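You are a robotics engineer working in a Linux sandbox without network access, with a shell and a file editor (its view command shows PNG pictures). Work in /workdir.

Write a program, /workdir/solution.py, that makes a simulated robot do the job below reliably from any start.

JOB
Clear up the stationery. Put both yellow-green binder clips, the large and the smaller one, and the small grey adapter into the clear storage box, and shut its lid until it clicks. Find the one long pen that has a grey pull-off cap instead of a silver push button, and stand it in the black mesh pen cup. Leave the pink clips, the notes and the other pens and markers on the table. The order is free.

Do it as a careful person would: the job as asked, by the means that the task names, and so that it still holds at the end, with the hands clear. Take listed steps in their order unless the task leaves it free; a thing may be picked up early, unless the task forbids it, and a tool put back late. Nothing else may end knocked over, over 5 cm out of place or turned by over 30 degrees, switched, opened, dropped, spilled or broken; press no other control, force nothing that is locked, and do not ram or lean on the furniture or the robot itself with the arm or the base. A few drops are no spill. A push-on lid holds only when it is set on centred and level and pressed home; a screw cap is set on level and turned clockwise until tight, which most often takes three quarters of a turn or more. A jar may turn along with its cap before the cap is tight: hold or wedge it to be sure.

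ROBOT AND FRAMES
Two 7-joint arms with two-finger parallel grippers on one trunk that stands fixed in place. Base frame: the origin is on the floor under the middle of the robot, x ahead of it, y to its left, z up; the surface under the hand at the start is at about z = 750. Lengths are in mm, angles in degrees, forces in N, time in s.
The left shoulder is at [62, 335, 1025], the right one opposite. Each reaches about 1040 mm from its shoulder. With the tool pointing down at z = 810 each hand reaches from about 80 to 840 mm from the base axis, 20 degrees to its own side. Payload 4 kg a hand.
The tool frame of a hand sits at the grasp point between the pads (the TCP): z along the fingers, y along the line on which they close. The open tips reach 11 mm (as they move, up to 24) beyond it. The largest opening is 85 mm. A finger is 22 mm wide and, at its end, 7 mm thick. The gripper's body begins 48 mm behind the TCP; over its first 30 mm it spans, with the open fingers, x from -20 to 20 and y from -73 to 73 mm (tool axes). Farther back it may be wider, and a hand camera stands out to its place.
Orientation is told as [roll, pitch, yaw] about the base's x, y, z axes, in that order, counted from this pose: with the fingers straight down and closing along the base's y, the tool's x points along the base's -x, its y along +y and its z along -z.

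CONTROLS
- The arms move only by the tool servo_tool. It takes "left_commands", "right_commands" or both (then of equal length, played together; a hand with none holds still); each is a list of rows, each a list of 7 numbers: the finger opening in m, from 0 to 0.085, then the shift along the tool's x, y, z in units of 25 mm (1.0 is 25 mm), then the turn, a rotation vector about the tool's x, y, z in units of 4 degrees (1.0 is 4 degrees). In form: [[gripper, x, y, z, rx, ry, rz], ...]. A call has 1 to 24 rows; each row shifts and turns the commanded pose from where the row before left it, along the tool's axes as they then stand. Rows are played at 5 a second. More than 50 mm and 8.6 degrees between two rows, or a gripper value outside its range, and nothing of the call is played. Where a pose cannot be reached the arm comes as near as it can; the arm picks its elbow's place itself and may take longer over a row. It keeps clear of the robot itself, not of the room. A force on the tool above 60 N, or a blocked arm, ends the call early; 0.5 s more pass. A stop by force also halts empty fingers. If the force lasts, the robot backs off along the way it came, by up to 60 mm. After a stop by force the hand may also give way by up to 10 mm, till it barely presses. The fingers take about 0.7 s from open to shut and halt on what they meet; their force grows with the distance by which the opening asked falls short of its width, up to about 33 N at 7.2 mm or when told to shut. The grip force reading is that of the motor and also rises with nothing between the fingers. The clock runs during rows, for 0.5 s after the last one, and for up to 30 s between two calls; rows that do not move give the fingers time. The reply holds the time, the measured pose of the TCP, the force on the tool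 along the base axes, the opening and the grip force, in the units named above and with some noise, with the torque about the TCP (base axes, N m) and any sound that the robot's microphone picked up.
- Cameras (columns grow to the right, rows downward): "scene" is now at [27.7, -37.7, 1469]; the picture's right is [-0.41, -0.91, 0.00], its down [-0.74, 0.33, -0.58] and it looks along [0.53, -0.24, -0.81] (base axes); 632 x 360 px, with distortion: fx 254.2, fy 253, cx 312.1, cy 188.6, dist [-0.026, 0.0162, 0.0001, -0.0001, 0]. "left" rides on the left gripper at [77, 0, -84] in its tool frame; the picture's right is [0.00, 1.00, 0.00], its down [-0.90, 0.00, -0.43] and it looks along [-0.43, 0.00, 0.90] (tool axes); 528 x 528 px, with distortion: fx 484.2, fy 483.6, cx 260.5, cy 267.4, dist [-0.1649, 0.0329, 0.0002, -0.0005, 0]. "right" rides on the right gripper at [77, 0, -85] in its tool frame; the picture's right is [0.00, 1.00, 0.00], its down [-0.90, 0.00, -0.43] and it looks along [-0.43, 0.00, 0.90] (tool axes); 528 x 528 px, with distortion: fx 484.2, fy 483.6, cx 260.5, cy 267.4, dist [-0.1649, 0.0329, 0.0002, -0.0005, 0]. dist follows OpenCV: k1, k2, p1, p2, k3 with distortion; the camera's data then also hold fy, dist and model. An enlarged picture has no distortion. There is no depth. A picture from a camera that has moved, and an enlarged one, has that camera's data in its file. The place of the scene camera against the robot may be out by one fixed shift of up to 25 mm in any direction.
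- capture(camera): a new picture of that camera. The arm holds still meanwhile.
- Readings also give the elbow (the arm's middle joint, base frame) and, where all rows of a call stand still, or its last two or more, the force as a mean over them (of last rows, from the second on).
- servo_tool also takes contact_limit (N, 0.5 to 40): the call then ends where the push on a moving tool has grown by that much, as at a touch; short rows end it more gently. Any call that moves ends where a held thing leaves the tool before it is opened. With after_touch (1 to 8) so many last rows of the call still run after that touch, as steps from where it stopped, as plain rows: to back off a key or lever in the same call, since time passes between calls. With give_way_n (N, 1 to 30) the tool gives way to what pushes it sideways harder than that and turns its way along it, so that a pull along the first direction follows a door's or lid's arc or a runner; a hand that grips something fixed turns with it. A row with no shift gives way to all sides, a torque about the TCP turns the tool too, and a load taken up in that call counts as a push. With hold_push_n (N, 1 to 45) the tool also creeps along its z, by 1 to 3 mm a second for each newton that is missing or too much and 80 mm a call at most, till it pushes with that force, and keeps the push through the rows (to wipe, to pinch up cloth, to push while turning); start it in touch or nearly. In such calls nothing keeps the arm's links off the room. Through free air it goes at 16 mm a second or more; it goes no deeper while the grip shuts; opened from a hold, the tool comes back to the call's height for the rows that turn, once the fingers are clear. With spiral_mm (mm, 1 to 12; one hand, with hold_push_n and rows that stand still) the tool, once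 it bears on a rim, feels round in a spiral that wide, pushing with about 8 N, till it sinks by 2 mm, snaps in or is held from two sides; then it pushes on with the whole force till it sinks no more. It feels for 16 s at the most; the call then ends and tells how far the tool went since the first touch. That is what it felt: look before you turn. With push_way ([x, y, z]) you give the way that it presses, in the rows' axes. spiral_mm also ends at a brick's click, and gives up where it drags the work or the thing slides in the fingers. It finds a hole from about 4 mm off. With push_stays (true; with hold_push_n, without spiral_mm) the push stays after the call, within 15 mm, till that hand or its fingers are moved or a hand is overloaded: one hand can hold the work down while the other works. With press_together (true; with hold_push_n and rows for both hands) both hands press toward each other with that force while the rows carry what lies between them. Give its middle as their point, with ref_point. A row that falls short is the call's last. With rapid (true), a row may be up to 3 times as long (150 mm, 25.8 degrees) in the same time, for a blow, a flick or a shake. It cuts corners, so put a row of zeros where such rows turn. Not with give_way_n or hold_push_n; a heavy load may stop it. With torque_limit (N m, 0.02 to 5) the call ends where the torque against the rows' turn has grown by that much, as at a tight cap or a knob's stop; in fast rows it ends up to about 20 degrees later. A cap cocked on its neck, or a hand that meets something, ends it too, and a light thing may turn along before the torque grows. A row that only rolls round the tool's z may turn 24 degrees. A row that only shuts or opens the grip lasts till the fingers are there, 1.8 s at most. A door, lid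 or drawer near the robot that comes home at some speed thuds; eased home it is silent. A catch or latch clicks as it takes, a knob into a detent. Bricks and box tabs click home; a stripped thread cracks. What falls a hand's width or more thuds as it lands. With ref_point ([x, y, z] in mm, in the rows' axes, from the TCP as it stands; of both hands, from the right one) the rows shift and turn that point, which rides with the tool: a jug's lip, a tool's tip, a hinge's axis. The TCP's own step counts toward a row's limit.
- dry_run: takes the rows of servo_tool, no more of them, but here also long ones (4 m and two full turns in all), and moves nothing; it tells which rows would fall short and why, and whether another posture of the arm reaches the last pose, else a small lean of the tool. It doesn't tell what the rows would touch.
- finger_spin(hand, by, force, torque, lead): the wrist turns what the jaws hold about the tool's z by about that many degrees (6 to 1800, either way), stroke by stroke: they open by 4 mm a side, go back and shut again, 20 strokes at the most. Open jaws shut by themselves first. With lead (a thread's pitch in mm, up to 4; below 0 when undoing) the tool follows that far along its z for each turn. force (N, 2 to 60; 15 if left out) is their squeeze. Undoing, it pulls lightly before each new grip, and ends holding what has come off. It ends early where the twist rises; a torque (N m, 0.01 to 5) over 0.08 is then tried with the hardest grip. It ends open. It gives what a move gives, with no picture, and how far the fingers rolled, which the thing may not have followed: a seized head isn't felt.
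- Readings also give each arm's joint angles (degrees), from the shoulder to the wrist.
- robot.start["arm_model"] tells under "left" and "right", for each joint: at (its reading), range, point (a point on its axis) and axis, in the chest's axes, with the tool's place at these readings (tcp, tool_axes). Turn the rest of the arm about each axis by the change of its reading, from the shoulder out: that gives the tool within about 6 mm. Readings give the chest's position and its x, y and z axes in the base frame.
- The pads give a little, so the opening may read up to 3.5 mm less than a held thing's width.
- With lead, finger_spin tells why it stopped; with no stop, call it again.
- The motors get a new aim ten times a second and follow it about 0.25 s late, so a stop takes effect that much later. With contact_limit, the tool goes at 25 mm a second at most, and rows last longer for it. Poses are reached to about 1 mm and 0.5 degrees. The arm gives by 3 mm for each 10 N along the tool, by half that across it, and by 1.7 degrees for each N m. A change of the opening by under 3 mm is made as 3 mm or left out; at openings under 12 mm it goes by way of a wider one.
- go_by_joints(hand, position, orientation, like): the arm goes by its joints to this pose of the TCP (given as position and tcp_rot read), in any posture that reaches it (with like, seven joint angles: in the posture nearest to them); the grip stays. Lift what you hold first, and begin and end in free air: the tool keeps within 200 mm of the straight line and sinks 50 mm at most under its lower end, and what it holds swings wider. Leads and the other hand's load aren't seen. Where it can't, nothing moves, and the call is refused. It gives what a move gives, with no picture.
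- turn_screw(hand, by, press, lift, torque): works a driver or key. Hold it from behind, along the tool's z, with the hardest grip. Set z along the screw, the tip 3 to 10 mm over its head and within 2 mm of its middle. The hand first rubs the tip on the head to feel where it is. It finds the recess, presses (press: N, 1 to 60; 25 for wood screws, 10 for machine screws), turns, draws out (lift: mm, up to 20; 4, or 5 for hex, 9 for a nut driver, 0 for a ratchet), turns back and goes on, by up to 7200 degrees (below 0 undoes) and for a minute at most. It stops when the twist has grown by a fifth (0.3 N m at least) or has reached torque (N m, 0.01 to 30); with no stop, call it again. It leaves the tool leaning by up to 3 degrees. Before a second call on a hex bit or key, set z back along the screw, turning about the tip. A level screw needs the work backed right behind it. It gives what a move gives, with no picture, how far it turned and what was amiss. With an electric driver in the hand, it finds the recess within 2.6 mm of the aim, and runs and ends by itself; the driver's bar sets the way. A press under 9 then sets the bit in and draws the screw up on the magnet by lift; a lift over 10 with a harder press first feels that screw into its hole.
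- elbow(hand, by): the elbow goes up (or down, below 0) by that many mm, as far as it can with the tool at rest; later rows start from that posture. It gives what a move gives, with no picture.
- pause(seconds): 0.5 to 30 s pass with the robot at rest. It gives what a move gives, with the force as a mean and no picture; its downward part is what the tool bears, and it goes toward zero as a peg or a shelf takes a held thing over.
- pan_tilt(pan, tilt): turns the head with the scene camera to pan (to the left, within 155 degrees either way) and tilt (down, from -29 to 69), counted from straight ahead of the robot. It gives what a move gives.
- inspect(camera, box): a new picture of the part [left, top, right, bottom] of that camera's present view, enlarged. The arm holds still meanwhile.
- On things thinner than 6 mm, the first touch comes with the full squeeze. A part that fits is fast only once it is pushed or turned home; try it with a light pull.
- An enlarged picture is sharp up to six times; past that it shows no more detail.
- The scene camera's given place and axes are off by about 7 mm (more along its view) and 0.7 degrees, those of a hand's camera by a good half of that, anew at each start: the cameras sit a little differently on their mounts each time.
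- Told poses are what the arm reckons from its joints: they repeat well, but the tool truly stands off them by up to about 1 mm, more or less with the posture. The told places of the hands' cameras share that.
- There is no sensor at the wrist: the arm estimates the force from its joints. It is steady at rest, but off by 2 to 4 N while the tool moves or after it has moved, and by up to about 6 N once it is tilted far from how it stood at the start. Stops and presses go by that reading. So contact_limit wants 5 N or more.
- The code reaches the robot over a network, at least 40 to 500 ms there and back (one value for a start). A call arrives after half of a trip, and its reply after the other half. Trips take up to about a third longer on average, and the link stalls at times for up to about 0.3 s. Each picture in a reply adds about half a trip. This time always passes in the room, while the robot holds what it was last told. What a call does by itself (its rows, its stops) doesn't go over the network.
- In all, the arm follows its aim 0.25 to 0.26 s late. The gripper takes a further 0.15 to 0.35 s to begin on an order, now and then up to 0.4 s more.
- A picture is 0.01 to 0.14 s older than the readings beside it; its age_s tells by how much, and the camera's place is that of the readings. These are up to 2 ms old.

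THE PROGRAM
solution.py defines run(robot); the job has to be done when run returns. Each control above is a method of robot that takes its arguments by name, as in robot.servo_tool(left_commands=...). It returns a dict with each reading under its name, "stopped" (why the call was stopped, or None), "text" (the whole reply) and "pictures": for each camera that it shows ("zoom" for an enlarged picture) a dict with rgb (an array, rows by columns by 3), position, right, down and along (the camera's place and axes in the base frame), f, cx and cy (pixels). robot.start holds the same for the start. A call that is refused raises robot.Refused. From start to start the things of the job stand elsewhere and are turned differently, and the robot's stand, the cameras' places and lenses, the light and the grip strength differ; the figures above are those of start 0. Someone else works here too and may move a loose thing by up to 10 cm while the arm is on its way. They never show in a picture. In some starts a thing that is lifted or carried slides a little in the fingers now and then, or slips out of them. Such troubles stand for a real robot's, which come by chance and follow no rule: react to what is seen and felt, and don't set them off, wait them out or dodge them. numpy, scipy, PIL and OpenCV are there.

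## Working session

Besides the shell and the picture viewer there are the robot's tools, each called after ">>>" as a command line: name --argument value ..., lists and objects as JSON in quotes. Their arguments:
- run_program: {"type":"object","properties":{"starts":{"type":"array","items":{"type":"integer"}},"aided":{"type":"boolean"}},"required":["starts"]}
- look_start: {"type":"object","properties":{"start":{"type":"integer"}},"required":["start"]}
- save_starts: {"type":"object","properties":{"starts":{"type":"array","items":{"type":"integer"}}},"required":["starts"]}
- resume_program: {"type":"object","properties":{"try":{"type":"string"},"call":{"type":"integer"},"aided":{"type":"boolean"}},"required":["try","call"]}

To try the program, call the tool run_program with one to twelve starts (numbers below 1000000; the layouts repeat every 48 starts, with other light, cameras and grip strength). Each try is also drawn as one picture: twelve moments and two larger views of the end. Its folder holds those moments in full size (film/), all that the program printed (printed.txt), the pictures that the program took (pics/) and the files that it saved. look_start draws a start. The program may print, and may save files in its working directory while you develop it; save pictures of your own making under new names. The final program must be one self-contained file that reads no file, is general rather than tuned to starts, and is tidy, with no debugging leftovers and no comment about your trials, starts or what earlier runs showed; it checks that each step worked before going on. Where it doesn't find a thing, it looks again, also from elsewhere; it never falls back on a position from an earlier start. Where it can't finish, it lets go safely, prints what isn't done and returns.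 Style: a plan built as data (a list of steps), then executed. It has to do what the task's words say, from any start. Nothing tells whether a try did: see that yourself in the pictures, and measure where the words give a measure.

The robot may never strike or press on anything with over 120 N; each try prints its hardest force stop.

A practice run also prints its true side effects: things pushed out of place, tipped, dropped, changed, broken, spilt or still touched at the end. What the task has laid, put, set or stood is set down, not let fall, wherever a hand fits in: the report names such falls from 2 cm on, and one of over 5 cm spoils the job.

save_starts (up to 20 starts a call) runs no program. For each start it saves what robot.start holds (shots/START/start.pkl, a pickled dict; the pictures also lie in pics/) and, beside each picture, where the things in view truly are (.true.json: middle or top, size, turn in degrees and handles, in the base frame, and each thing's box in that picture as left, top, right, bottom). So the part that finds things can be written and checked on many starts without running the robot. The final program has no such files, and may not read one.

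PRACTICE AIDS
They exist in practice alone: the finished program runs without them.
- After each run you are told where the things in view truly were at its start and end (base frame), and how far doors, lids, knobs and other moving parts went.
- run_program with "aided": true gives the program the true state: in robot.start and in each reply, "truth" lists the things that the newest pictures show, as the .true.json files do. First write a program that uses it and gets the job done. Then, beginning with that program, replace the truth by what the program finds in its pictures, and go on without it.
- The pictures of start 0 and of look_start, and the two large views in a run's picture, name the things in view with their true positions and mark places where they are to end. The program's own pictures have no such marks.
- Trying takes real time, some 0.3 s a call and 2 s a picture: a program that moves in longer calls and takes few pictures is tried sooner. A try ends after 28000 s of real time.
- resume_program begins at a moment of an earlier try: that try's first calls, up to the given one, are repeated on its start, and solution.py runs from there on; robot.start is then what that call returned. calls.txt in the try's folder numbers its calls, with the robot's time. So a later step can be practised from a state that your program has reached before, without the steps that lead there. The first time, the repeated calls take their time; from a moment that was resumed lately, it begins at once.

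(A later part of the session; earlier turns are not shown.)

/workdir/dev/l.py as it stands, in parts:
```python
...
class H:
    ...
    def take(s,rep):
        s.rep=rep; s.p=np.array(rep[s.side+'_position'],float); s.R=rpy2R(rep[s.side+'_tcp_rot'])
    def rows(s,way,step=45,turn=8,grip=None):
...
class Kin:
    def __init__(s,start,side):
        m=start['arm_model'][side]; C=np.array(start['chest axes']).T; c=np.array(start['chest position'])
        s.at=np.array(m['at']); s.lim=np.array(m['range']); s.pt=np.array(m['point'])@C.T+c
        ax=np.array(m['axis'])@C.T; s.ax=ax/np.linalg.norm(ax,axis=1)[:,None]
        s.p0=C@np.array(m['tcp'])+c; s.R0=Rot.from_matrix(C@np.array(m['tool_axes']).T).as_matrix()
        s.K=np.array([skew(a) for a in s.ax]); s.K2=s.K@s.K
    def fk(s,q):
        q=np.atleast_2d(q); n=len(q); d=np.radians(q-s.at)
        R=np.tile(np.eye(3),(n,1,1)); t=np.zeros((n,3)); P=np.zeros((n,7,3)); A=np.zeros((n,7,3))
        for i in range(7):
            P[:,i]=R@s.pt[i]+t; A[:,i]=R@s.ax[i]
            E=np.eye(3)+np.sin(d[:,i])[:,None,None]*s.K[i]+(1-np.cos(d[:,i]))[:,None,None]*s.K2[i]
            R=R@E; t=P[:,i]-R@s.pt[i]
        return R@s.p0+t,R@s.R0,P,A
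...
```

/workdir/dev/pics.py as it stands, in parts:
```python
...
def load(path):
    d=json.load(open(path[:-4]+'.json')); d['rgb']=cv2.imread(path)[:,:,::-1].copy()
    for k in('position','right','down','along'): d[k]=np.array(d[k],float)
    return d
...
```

View /workdir/viz/a.png

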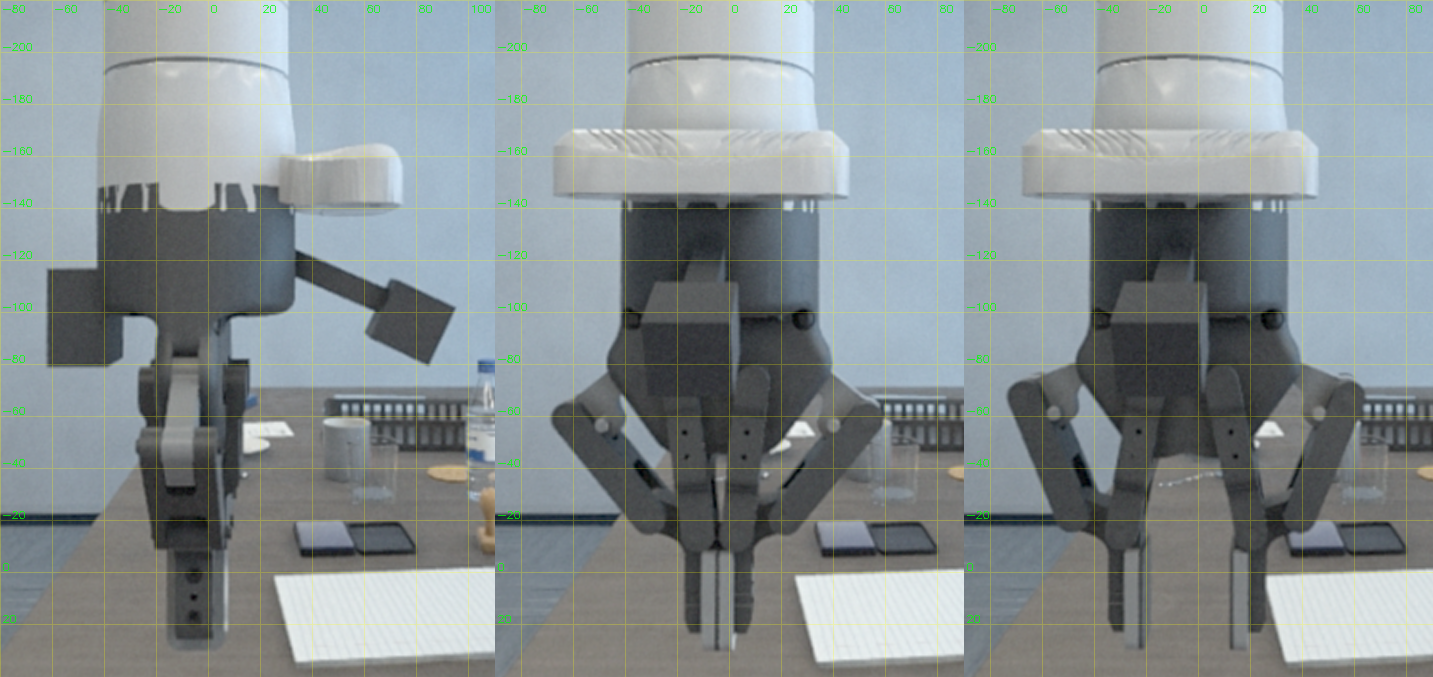

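View /workdir/viz/b.png

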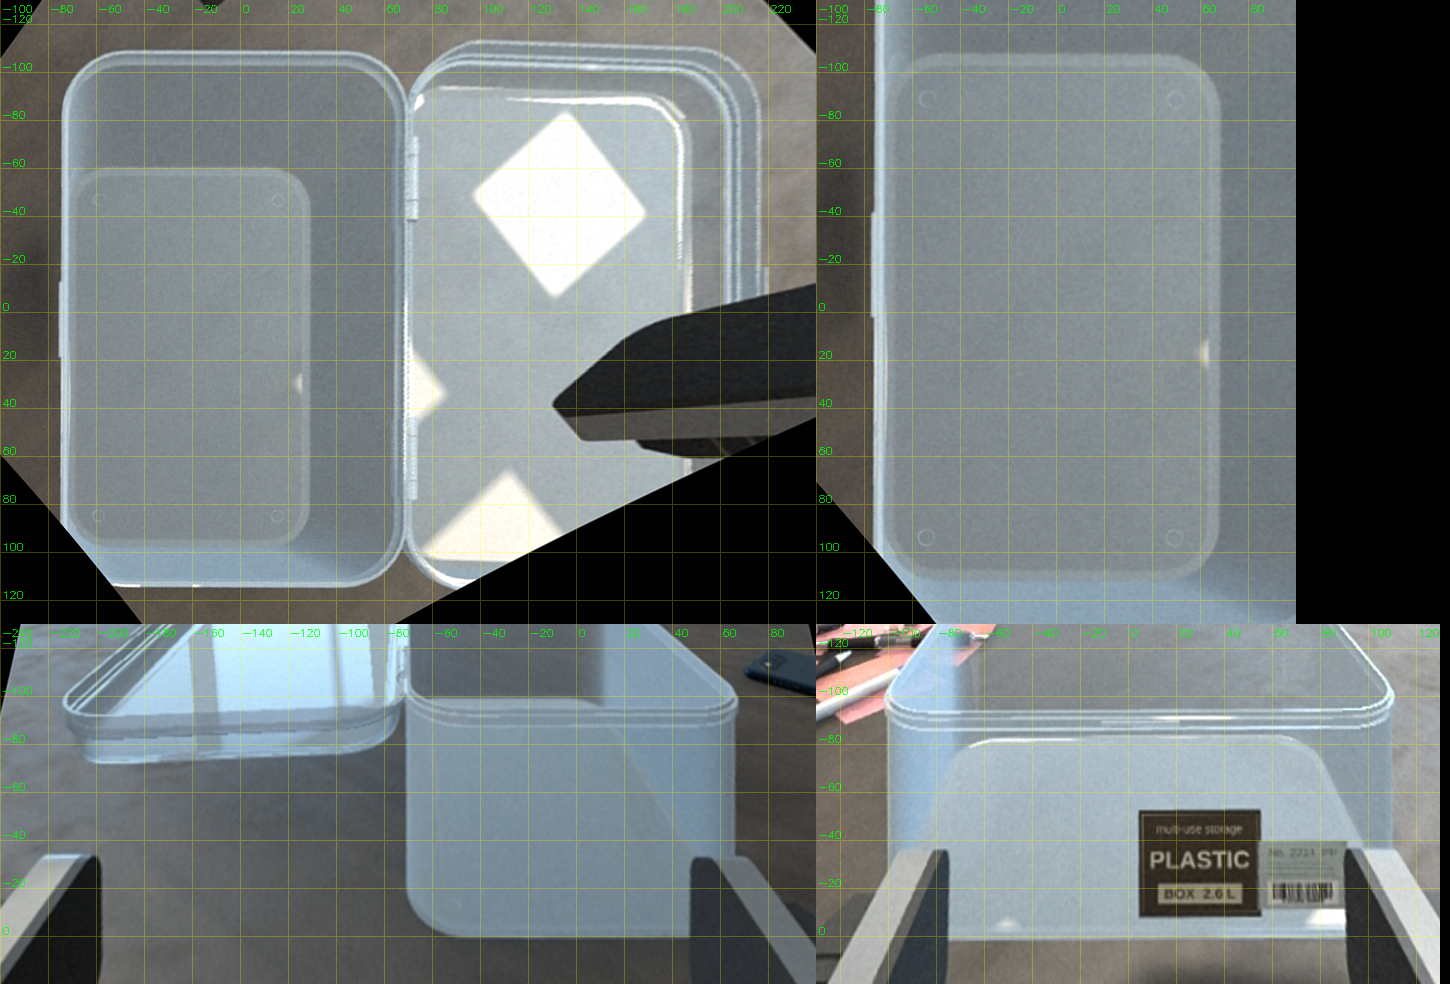

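```bash
cd /workdir; mkdir -p src; cat > src/a_base.py <<'E'
"""Clear up the stationery: two clips and the adapter into the box, lid shut, capped pen into the cup.

Lengths are in mm, angles in degrees, forces in N, all in the robot's base frame.
"""
from dataclasses import dataclass, field, replace
from itertools import product

import cv2
import numpy as np
from scipy import ndimage, optimize
from scipy.spatial.transform import Rotation

TABLE = 750.0
UP = np.array([0.0, 0.0, 1.0])


class Trouble(Exception):
    """A step did not work out; the message says what was seen or felt."""


# --------------------------------------------------------------------------- geometry

def unit(angle):
    """The level direction at this angle from the base's x."""
    a = np.radians(angle)
    return np.stack([np.cos(a), np.sin(a), np.zeros_like(a)], -1)


def bearing(vector):
    vector = np.asarray(vector, float)
    return np.degrees(np.arctan2(vector[..., 1], vector[..., 0]))


def wrap(angle):
    return (angle + 180.0) % 360.0 - 180.0


def length(vector):
    return np.linalg.norm(vector, axis=-1)


def at_height(xy, z):
    return np.array([xy[0], xy[1], z], float)


def turn(rotvec):
    """Rotation matrices from rotation vectors in degrees."""
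    return Rotation.from_rotvec(np.asarray(rotvec, float), degrees=True).as_matrix()


def about(axis, angle):
    """Rotation matrices about the x (0), y (1) or z (2) axis."""
    return turn(np.multiply.outer(angle, np.eye(3)[axis]))


def angle_between(a, b):
    return np.degrees(Rotation.from_matrix(a.T @ b).magnitude())


def aim(facing, tilt=0.0, heading=0.0):
    """Tool axes: fingers down, camera on the side `facing`, then the fingers tilted toward `heading`."""
    swing = turn(np.asarray(tilt, float)[..., None] * unit(np.asarray(heading) - 90.0))
    return swing @ about(2, facing) @ np.diag([1.0, -1.0, -1.0])


def unaim(axes):
    """The facing, tilt and heading of these tool axes."""
    tilt, heading = np.degrees(np.arccos(np.clip(-axes[2, 2], -1, 1))), bearing(axes[:, 2])
    return bearing(turn(-tilt * unit(heading - 90.0)) @ axes[:, 0]), tilt, heading


def rounded_rectangle(u, v, half_u, half_v, corner):
    """Signed distance from the outline of a rectangle with round corners."""
    a, b = np.abs(u) - half_u + corner, np.abs(v) - half_v + corner
    return np.hypot(np.maximum(a, 0), np.maximum(b, 0)) + np.minimum(np.maximum(a, b), 0) - corner


def extruded(across, along):
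    """Signed distance from a prism, given those from its outline and from its end faces."""
    return np.hypot(np.maximum(across, 0), np.maximum(along, 0)) + np.minimum(np.maximum(across, along), 0)


@dataclass
class Pose:
    point: np.ndarray
    axes: np.ndarray

    def moved(self, shift):
        return Pose(self.point + shift, self.axes)

    def backed(self, distance):
        return self.moved(-distance * self.axes[:, 2])

    def place(self, local):
        return np.asarray(local, float) @ self.axes.T + self.point

    def local(self, points):
        return (np.asarray(points, float) - self.point) @ self.axes


def between(a, b, step, step_angle):
    """Poses on the straight way from a to b, b included."""
    rotvec = Rotation.from_matrix(a.axes.T @ b.axes).as_rotvec(degrees=True)
    count = max(1, int(np.ceil(max(length(b.point - a.point) / step, length(rotvec) / step_angle))))
    return [Pose(a.point + (b.point - a.point) * t, a.axes @ turn(rotvec * t))
            for t in np.arange(1, count + 1) / count]


def sampled(way, step, step_angle):
    return [pose for a, b in zip(way, way[1:]) for pose in between(a, b, step, step_angle)]

E
cat > src/b_arm.py <<'E'

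# --------------------------------------------------------------------------- the arms

FULL_OPENING = 85.0
ROWS_PER_CALL = 24


def tip_reach(opening):
    """How far the finger tips stand beyond the TCP; they advance as they close."""
    return np.sqrt(57.5 ** 2 - (opening / 2 - 5.5) ** 2) - 33.0


def hand_balls(opening):
    """Balls (x, y, z, radius in tool axes) that cover the hand and the wrist."""
    tip, half = tip_reach(opening), opening / 2
    knee = np.array([np.interp(opening, [0, 32, 85], [56, 61, 66]), np.interp(opening, [0, 32, 85], [-65, -72, -90])])
    outer, inner = np.array([half + 25.5, tip - 46]), np.array([half + 7.5, tip - 39])
    finger = [(x, half + 3.5, tip - z, 3.5) for x in (-7.5, 0, 7.5) for z in (3.5, 9, 15, 22, 29)]
    finger += [(x, half + 9.5, tip - z, 4) for x in (-3.5, 3.5) for z in (11, 18, 25, 32)]
    finger += [(x, *(outer + (knee - outer) * t), 7.5) for x in (-7, 7) for t in np.linspace(0, 1, 6)]
    finger += [(x, *(inner + ([13, -82] - inner) * t), 8.5) for x in (-11, 11) for t in np.linspace(0, 1, 5)]
    finger += [(0, *(knee + ([31, -88] - knee) * t), 9) for t in (0.35, 0.7)] + [(0, 22, -85, 20)]
    body = [(0, 0, -68, 20)] + [(*(27.5 * unit(a)[:2]), -114, 10.5) for a in range(0, 360, 30)]
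    body += [(0, 0, z, 39) for z in (-142, -170, -200, -230)] + [(0, 0, -270, 48), (0, 0, -310, 62)]
    body += [(-49, y, z, 10) for y in (-9, 9) for z in (-92, -112)]
    body += [(82, 0, -101, 19), (52, 0, -118, 9)] + [(62, y, -157, 19) for y in (-34, -17, 0, 17, 34)]
    return np.array(finger + [(x, -y, z, r) for x, y, z, r in finger] + body, float)


def pad_corners(opening):
    return np.array([(x, side * (opening / 2 + y), tip_reach(opening))
                     for x in (-11, 11) for y in (0, 7) for side in (-1, 1)])


class Arm:
    """One arm: its commanded pose, what it can reach, and its moves."""

    def __init__(self, robot, side):
        self.robot, self.side = robot, side
        start = robot.start
        model = start["arm_model"][side]
        joints = np.array(model["point"]) @ np.array(start["chest axes"]) + start["chest position"]
        self.outward = np.sign(joints[0, 1])
        self.shoulder = joints[1]
        self.upper, self.fore = length(joints[3] - joints[1]), length(joints[5] - joints[3])
        self.wrist = length(np.array(model["tcp"]) - model["point"][5])
        first = np.sign(model["axis"][0][2])
        self.signs = np.array([first, 1, -first, 1, -first, 1, -first])
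        self.reply = start
        self.pose = self.measured()
        self.opening = FULL_OPENING
        self.load = None
        self.heard = []

    def read(self, name):
        return self.reply[f"{self.side}_{name}"]

    def measured(self):
        axes = Rotation.from_euler("xyz", self.read("tcp_rot"), degrees=True).as_matrix() @ aim(180.0)
        return Pose(np.array(self.read("position"), float), axes)

    def posture(self, points, axes):
        """Joint angles with the elbow up, and how many mm or degrees they keep from the arm's limits."""
        wrist = points - self.wrist * axes[..., 2]
        ray = wrist - self.shoulder
        span, a, b = length(ray), self.upper, self.fore
        bend = np.arccos(np.clip((span ** 2 - a ** 2 - b ** 2) / (2 * a * b), -1, 1))
        lean = np.degrees(np.arccos(ray[..., 2] / span) - np.arctan2(b * np.sin(bend), a + b * np.cos(bend)))
        forearm = about(2, bearing(ray)) @ about(1, lean + np.degrees(bend))
        rest = np.swapaxes(forearm, -1, -2) @ axes @ about(2, 180.0)
        flip = np.where(rest[..., 0, 2] < 0, -1.0, 1.0)
        fifth = np.degrees(np.arctan2(flip * rest[..., 1, 2], flip * rest[..., 0, 2]))
        sixth = flip * np.degrees(np.arccos(np.clip(rest[..., 2, 2], -1, 1)))
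        last = np.degrees(np.arctan2(flip * rest[..., 2, 1], -flip * rest[..., 2, 0]))
        joints = np.stack([bearing(ray), lean, 0 * lean, np.degrees(bend), fifth, sixth, last], -1) * self.signs
        slack = np.min([a + b - 6 - span, span - 275, 113 - np.abs(sixth), 168 - np.abs(last),
                        length(wrist[..., :2]) - 170, wrist[..., 2] - TABLE - 120], axis=0)
        return joints, slack

    def slack(self, poses):
        return self.posture(np.array([p.point for p in poses]), np.array([p.axes for p in poses]))[1].min()

    def azimuth(self, point):
        return bearing(point - self.shoulder)

    def eased(self, pose):
        """The pose, with the tool tilted about the TCP just enough to bring the wrist within reach."""
        for _ in range(45):
            ray = pose.backed(self.wrist).point - self.shoulder
            beyond = length(ray) - np.clip(length(ray), 300, self.upper + self.fore - 20)
            axis = np.cross(pose.axes[:, 2], ray)
            if beyond == 0 or length(axis) < 1:
                break
            pose = Pose(pose.point, turn(2 * np.sign(beyond) * axis / length(axis)) @ pose.axes)
        return pose

    def sweep(self, a, b):
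        """Poses from a to b in a straight line, turning the way round that the last joint allows."""
        ends = []
        for pose in (a, b):
            facing, tilt, heading = unaim(pose.axes)
            ends.append(np.array([wrap(facing - self.azimuth(pose.point)), *(tilt * unit(heading)[:2])]))
        count = int(np.ceil(max(length(b.point - a.point) / 200, np.abs(ends[1] - ends[0]).max() / 50)))
        way = []
        for t in np.arange(1, count) / max(count, 1):
            point, now = a.point + (b.point - a.point) * t, ends[0] + (ends[1] - ends[0]) * t
            way.append(self.eased(Pose(point, aim(now[0] + self.azimuth(point), length(now[1:]), bearing(now[1:])))))
        return way + [b]

    def rows(self, poses, start):
        rows = []
        for a, b in zip([start] + poses, poses):
            rotvec = Rotation.from_matrix(a.axes.T @ b.axes).as_rotvec(degrees=True)
            rows.append([float(v) for v in (self.opening / 1000, *a.local(b.point) / 25, *rotvec / 4)])
        return rows

    def can_follow(self, way):
        """Whether the robot itself finds that the arm can follow this way from its present posture."""
        try:
            reply = self.robot.dry_run(**{f"{self.side}_commands": self.rows(way[:ROWS_PER_CALL], self.pose)})
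        except self.robot.Refused:
            return False
        return not any("fall short" in key for key in reply)

    def note(self, reply):
        self.reply = reply
        if reply.get("heard"):
            self.heard.append(str(reply["heard"]))

    def follow(self, way, step=45.0, step_angle=8.0, **guards):
        """Servo along the way. Returns why the move ended early, or None."""
        poses = sampled([self.pose] + way, step, step_angle)
        for first in range(0, len(poses), ROWS_PER_CALL):
            part = poses[first:first + ROWS_PER_CALL]
            self.note(self.robot.servo_tool(**{f"{self.side}_commands": self.rows(part, self.pose)}, **guards))
            self.pose, there = part[-1], self.measured()
            give = 5.0 + 0.45 * length(self.read("force"))
            short = length(there.point - self.pose.point) > give or angle_between(there.axes, self.pose.axes) > give / 2
            if self.reply["stopped"] or short:
                self.pose = there
                return self.reply["stopped"] or "the arm fell short"
        return None

    def settle(self):
        """Takes up what the tool stands off its commanded pose in free air."""
        wanted = self.pose
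        self.note(self.robot.pause(seconds=0.5))
        there = self.measured()
        if length(there.point - wanted.point) > 0.7 or angle_between(there.axes, wanted.axes) > 0.6:
            self.pose = there
            self.follow([wanted])

    def swing(self, pose):
        """Goes by the joints into the elbow-up posture at this pose. Returns whether it got there."""
        angles = Rotation.from_matrix(pose.axes @ aim(180.0).T).as_euler("xyz", degrees=True)
        try:
            self.note(self.robot.go_by_joints(hand=self.side, position=pose.point.tolist(), orientation=angles.tolist(),
                                              like=self.posture(pose.point, pose.axes)[0].tolist()))
        except self.robot.Refused:
            return False
        self.pose = self.measured()
        return not self.reply["stopped"]

    def grip(self, opening):
        """Drives the fingers to this opening and returns the width that they stop at."""
        self.opening = float(opening)
        self.note(self.robot.servo_tool(**{f"{self.side}_commands": self.rows([self.pose] * 3, self.pose)}))
        return self.read("width")

E
cat > dev/collect_tail.py <<'E'

import json
def seen(robot_reply, T):
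    for t in robot_reply.get('truth', []):
        if t['name']=='medium binder clip':
            j=[u for u in robot_reply['truth'] if u['name']=='medium green clip jaw']
            if not j or length(np.array(j[0]['centre'])-t['centre'])>10: continue
        T[t['name']]=t
def project(d,P):
    Q=P-d['position']; z=Q@d['along']; return np.stack([d['f']*(Q@d['right'])/z+d['cx'],d['f']*(Q@d['down'])/z+d['cy']],-1)
def go(arm,goal):
    up=arm.eased(Pose(at_height(arm.pose.point,max(960,arm.pose.point[2])),arm.pose.axes))
    over=arm.eased(Pose(at_height(goal.point,max(960,goal.point[2])),goal.axes))
    way=[up]+arm.sweep(up,over)+[goal]
    ok=arm.can_follow(way)
    if not ok:
        arm.follow([up]); print('swing',arm.swing(over)); way=[goal]
    r=arm.follow(way)
    print(arm.side,ok,r,np.round(goal.point),np.round(arm.measured().point-goal.point,1),arm.read('joint angles'),np.round(arm.posture(goal.point,goal.axes)[0]),arm.reply['clock'],[ (k,v) for k,v in arm.reply.items() if 'short' in k])
def view(arm,target,dist,facing=None):
    best=None
    for tilt in range(0,60,5):
        az=arm.azimuth(target)
        axes=aim(az if facing is None else facing,tilt,az)
        p=Pose(target-dist*axes@np.array([-.43,0,.9])-axes@np.array([77,0,-84.]),axes)
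        if arm.slack([p])>10: return p
    return arm.eased(p)
def run(robot):
    T={}; seen(robot.start,T)
    arms=[Arm(robot,'left'),Arm(robot,'right')]
    def park(a): go(a,Pose(np.array([380,a.outward*430,1100.]),aim(a.outward*(-60))))
    for a in arms: park(a)
    robot.pan_tilt(pan=0,tilt=52)
    rep=robot.capture(camera='scene'); seen(rep,T); cam=rep['pictures']['scene']
    for x0,x1 in((190,560),(520,1150)):
        for y0,y1 in ((-560,-130),(-190,240),(180,610)) if x0<300 else ((-560,60),(-20,610)):
            uv=project(cam,np.array([(x,y,z) for x in(x0,x1) for y in(y0,y1) for z in (750,800)],float))
            box=[*np.maximum(uv.min(0),0),*np.minimum(uv.max(0),[631,359])]
            rep=robot.inspect(camera='scene',box=[int(v) for v in box]); seen(rep,T)
    L,R=arms
    b=np.array(T['storage box']['centre']); l=np.array(T['storage box lid']['centre'])
    go(R,view(R,(b+l)/2,430)); seen(robot.capture(camera='right'),T)
    go(R,view(R,b,330)); seen(robot.capture(camera='right'),T)
    names=['adapter','capped pen','large binder clip','medium binder clip','pen cup']
    for a in (R,L):
        mine=[n for n in names if n in T and (T[n]['centre'][1]>0)==(a is L)]
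        for n in mine:
            c=np.array(T[n]['centre'])
            go(a,view(a,c,300 if n=='pen cup' else 260)); seen(robot.capture(camera=a.side),T)
        park(a)
    json.dump(T,open('truth.json','w'))
E
cat src/a_base.py src/b_arm.py dev/collect_tail.py > solution.py; cat src/a_base.py src/b_arm.py > dev/core.py; cd dev; cat > t2.py <<'E'
from core import *
import pickle
from l import Kin
class R: start=pickle.load(open('../shots/0/start.pkl','rb'))
for s in('left','right'):
    a=Arm(R,s); K=Kin(R.start,s); print(a.shoulder,a.upper,a.fore,a.wrist)
    for k in range(4):
        p=Pose(np.random.uniform([300,-200,800],[700,200,1000]),aim(np.random.uniform(-150,150),np.random.uniform(0,60),np.random.uniform(-90,90)))
        q,sl=a.posture(p.point,p.axes); f=K.fk(q); print(np.round(q),round(sl),np.round(f[0]-p.point),round(angle_between(f[1][0],p.axes),1), np.abs(aim(*unaim(p.axes))-p.axes).max()<1e-9)
print(tip_reach(np.array([0,10,18,32,48,85])),len(hand_balls(30)))
E
python3 t2.py
```

```text
[  62.06702  335.08764 1024.7    ] 420.7399446324983 314.4759195158962 309.50016155084637
[ 22.  34.   0. 119.  24. -27. -96.] 72 [[-3. -6. -0.]] 0.0 True
[  1.  -3.  -0. 134. -55.  46.  -1.] 27 [[-2. -6.  0.]] 0.0 True
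[ 55.  52.   0.  50.  32.  78. -17.] 35 [[-3. -6. -0.]] 0.0 True
[ 29.  36.   0.  85.  -3.  57. -13.] 56 [[-3. -6.  0.]] 0.0 True
[  57.2331  -334.51142 1024.7    ] 420.79299005120214 314.4616255384112 309.5004038769578
[ 32.  43.  -0. 109.  22. -26.  76.] 87 [[ 2.  5. -0.]] 0.0 True
[ 66.  33.  -0.  85.  14.  57. 160.] 8 [[ 2.  5. -0.]] 0.0 True
[ 38.  52.  -0.  70.  -3.  46. -46.] 67 [[2. 5. 0.]] 0.0 True
[ 41.  36.  -0.  78.  13.  69. -61.] 44 [[ 2.  5. -0.]] 0.0 True
[24.23635209 24.49782605 24.39337941 23.5331761  21.44263036 11.01420225] 126
```

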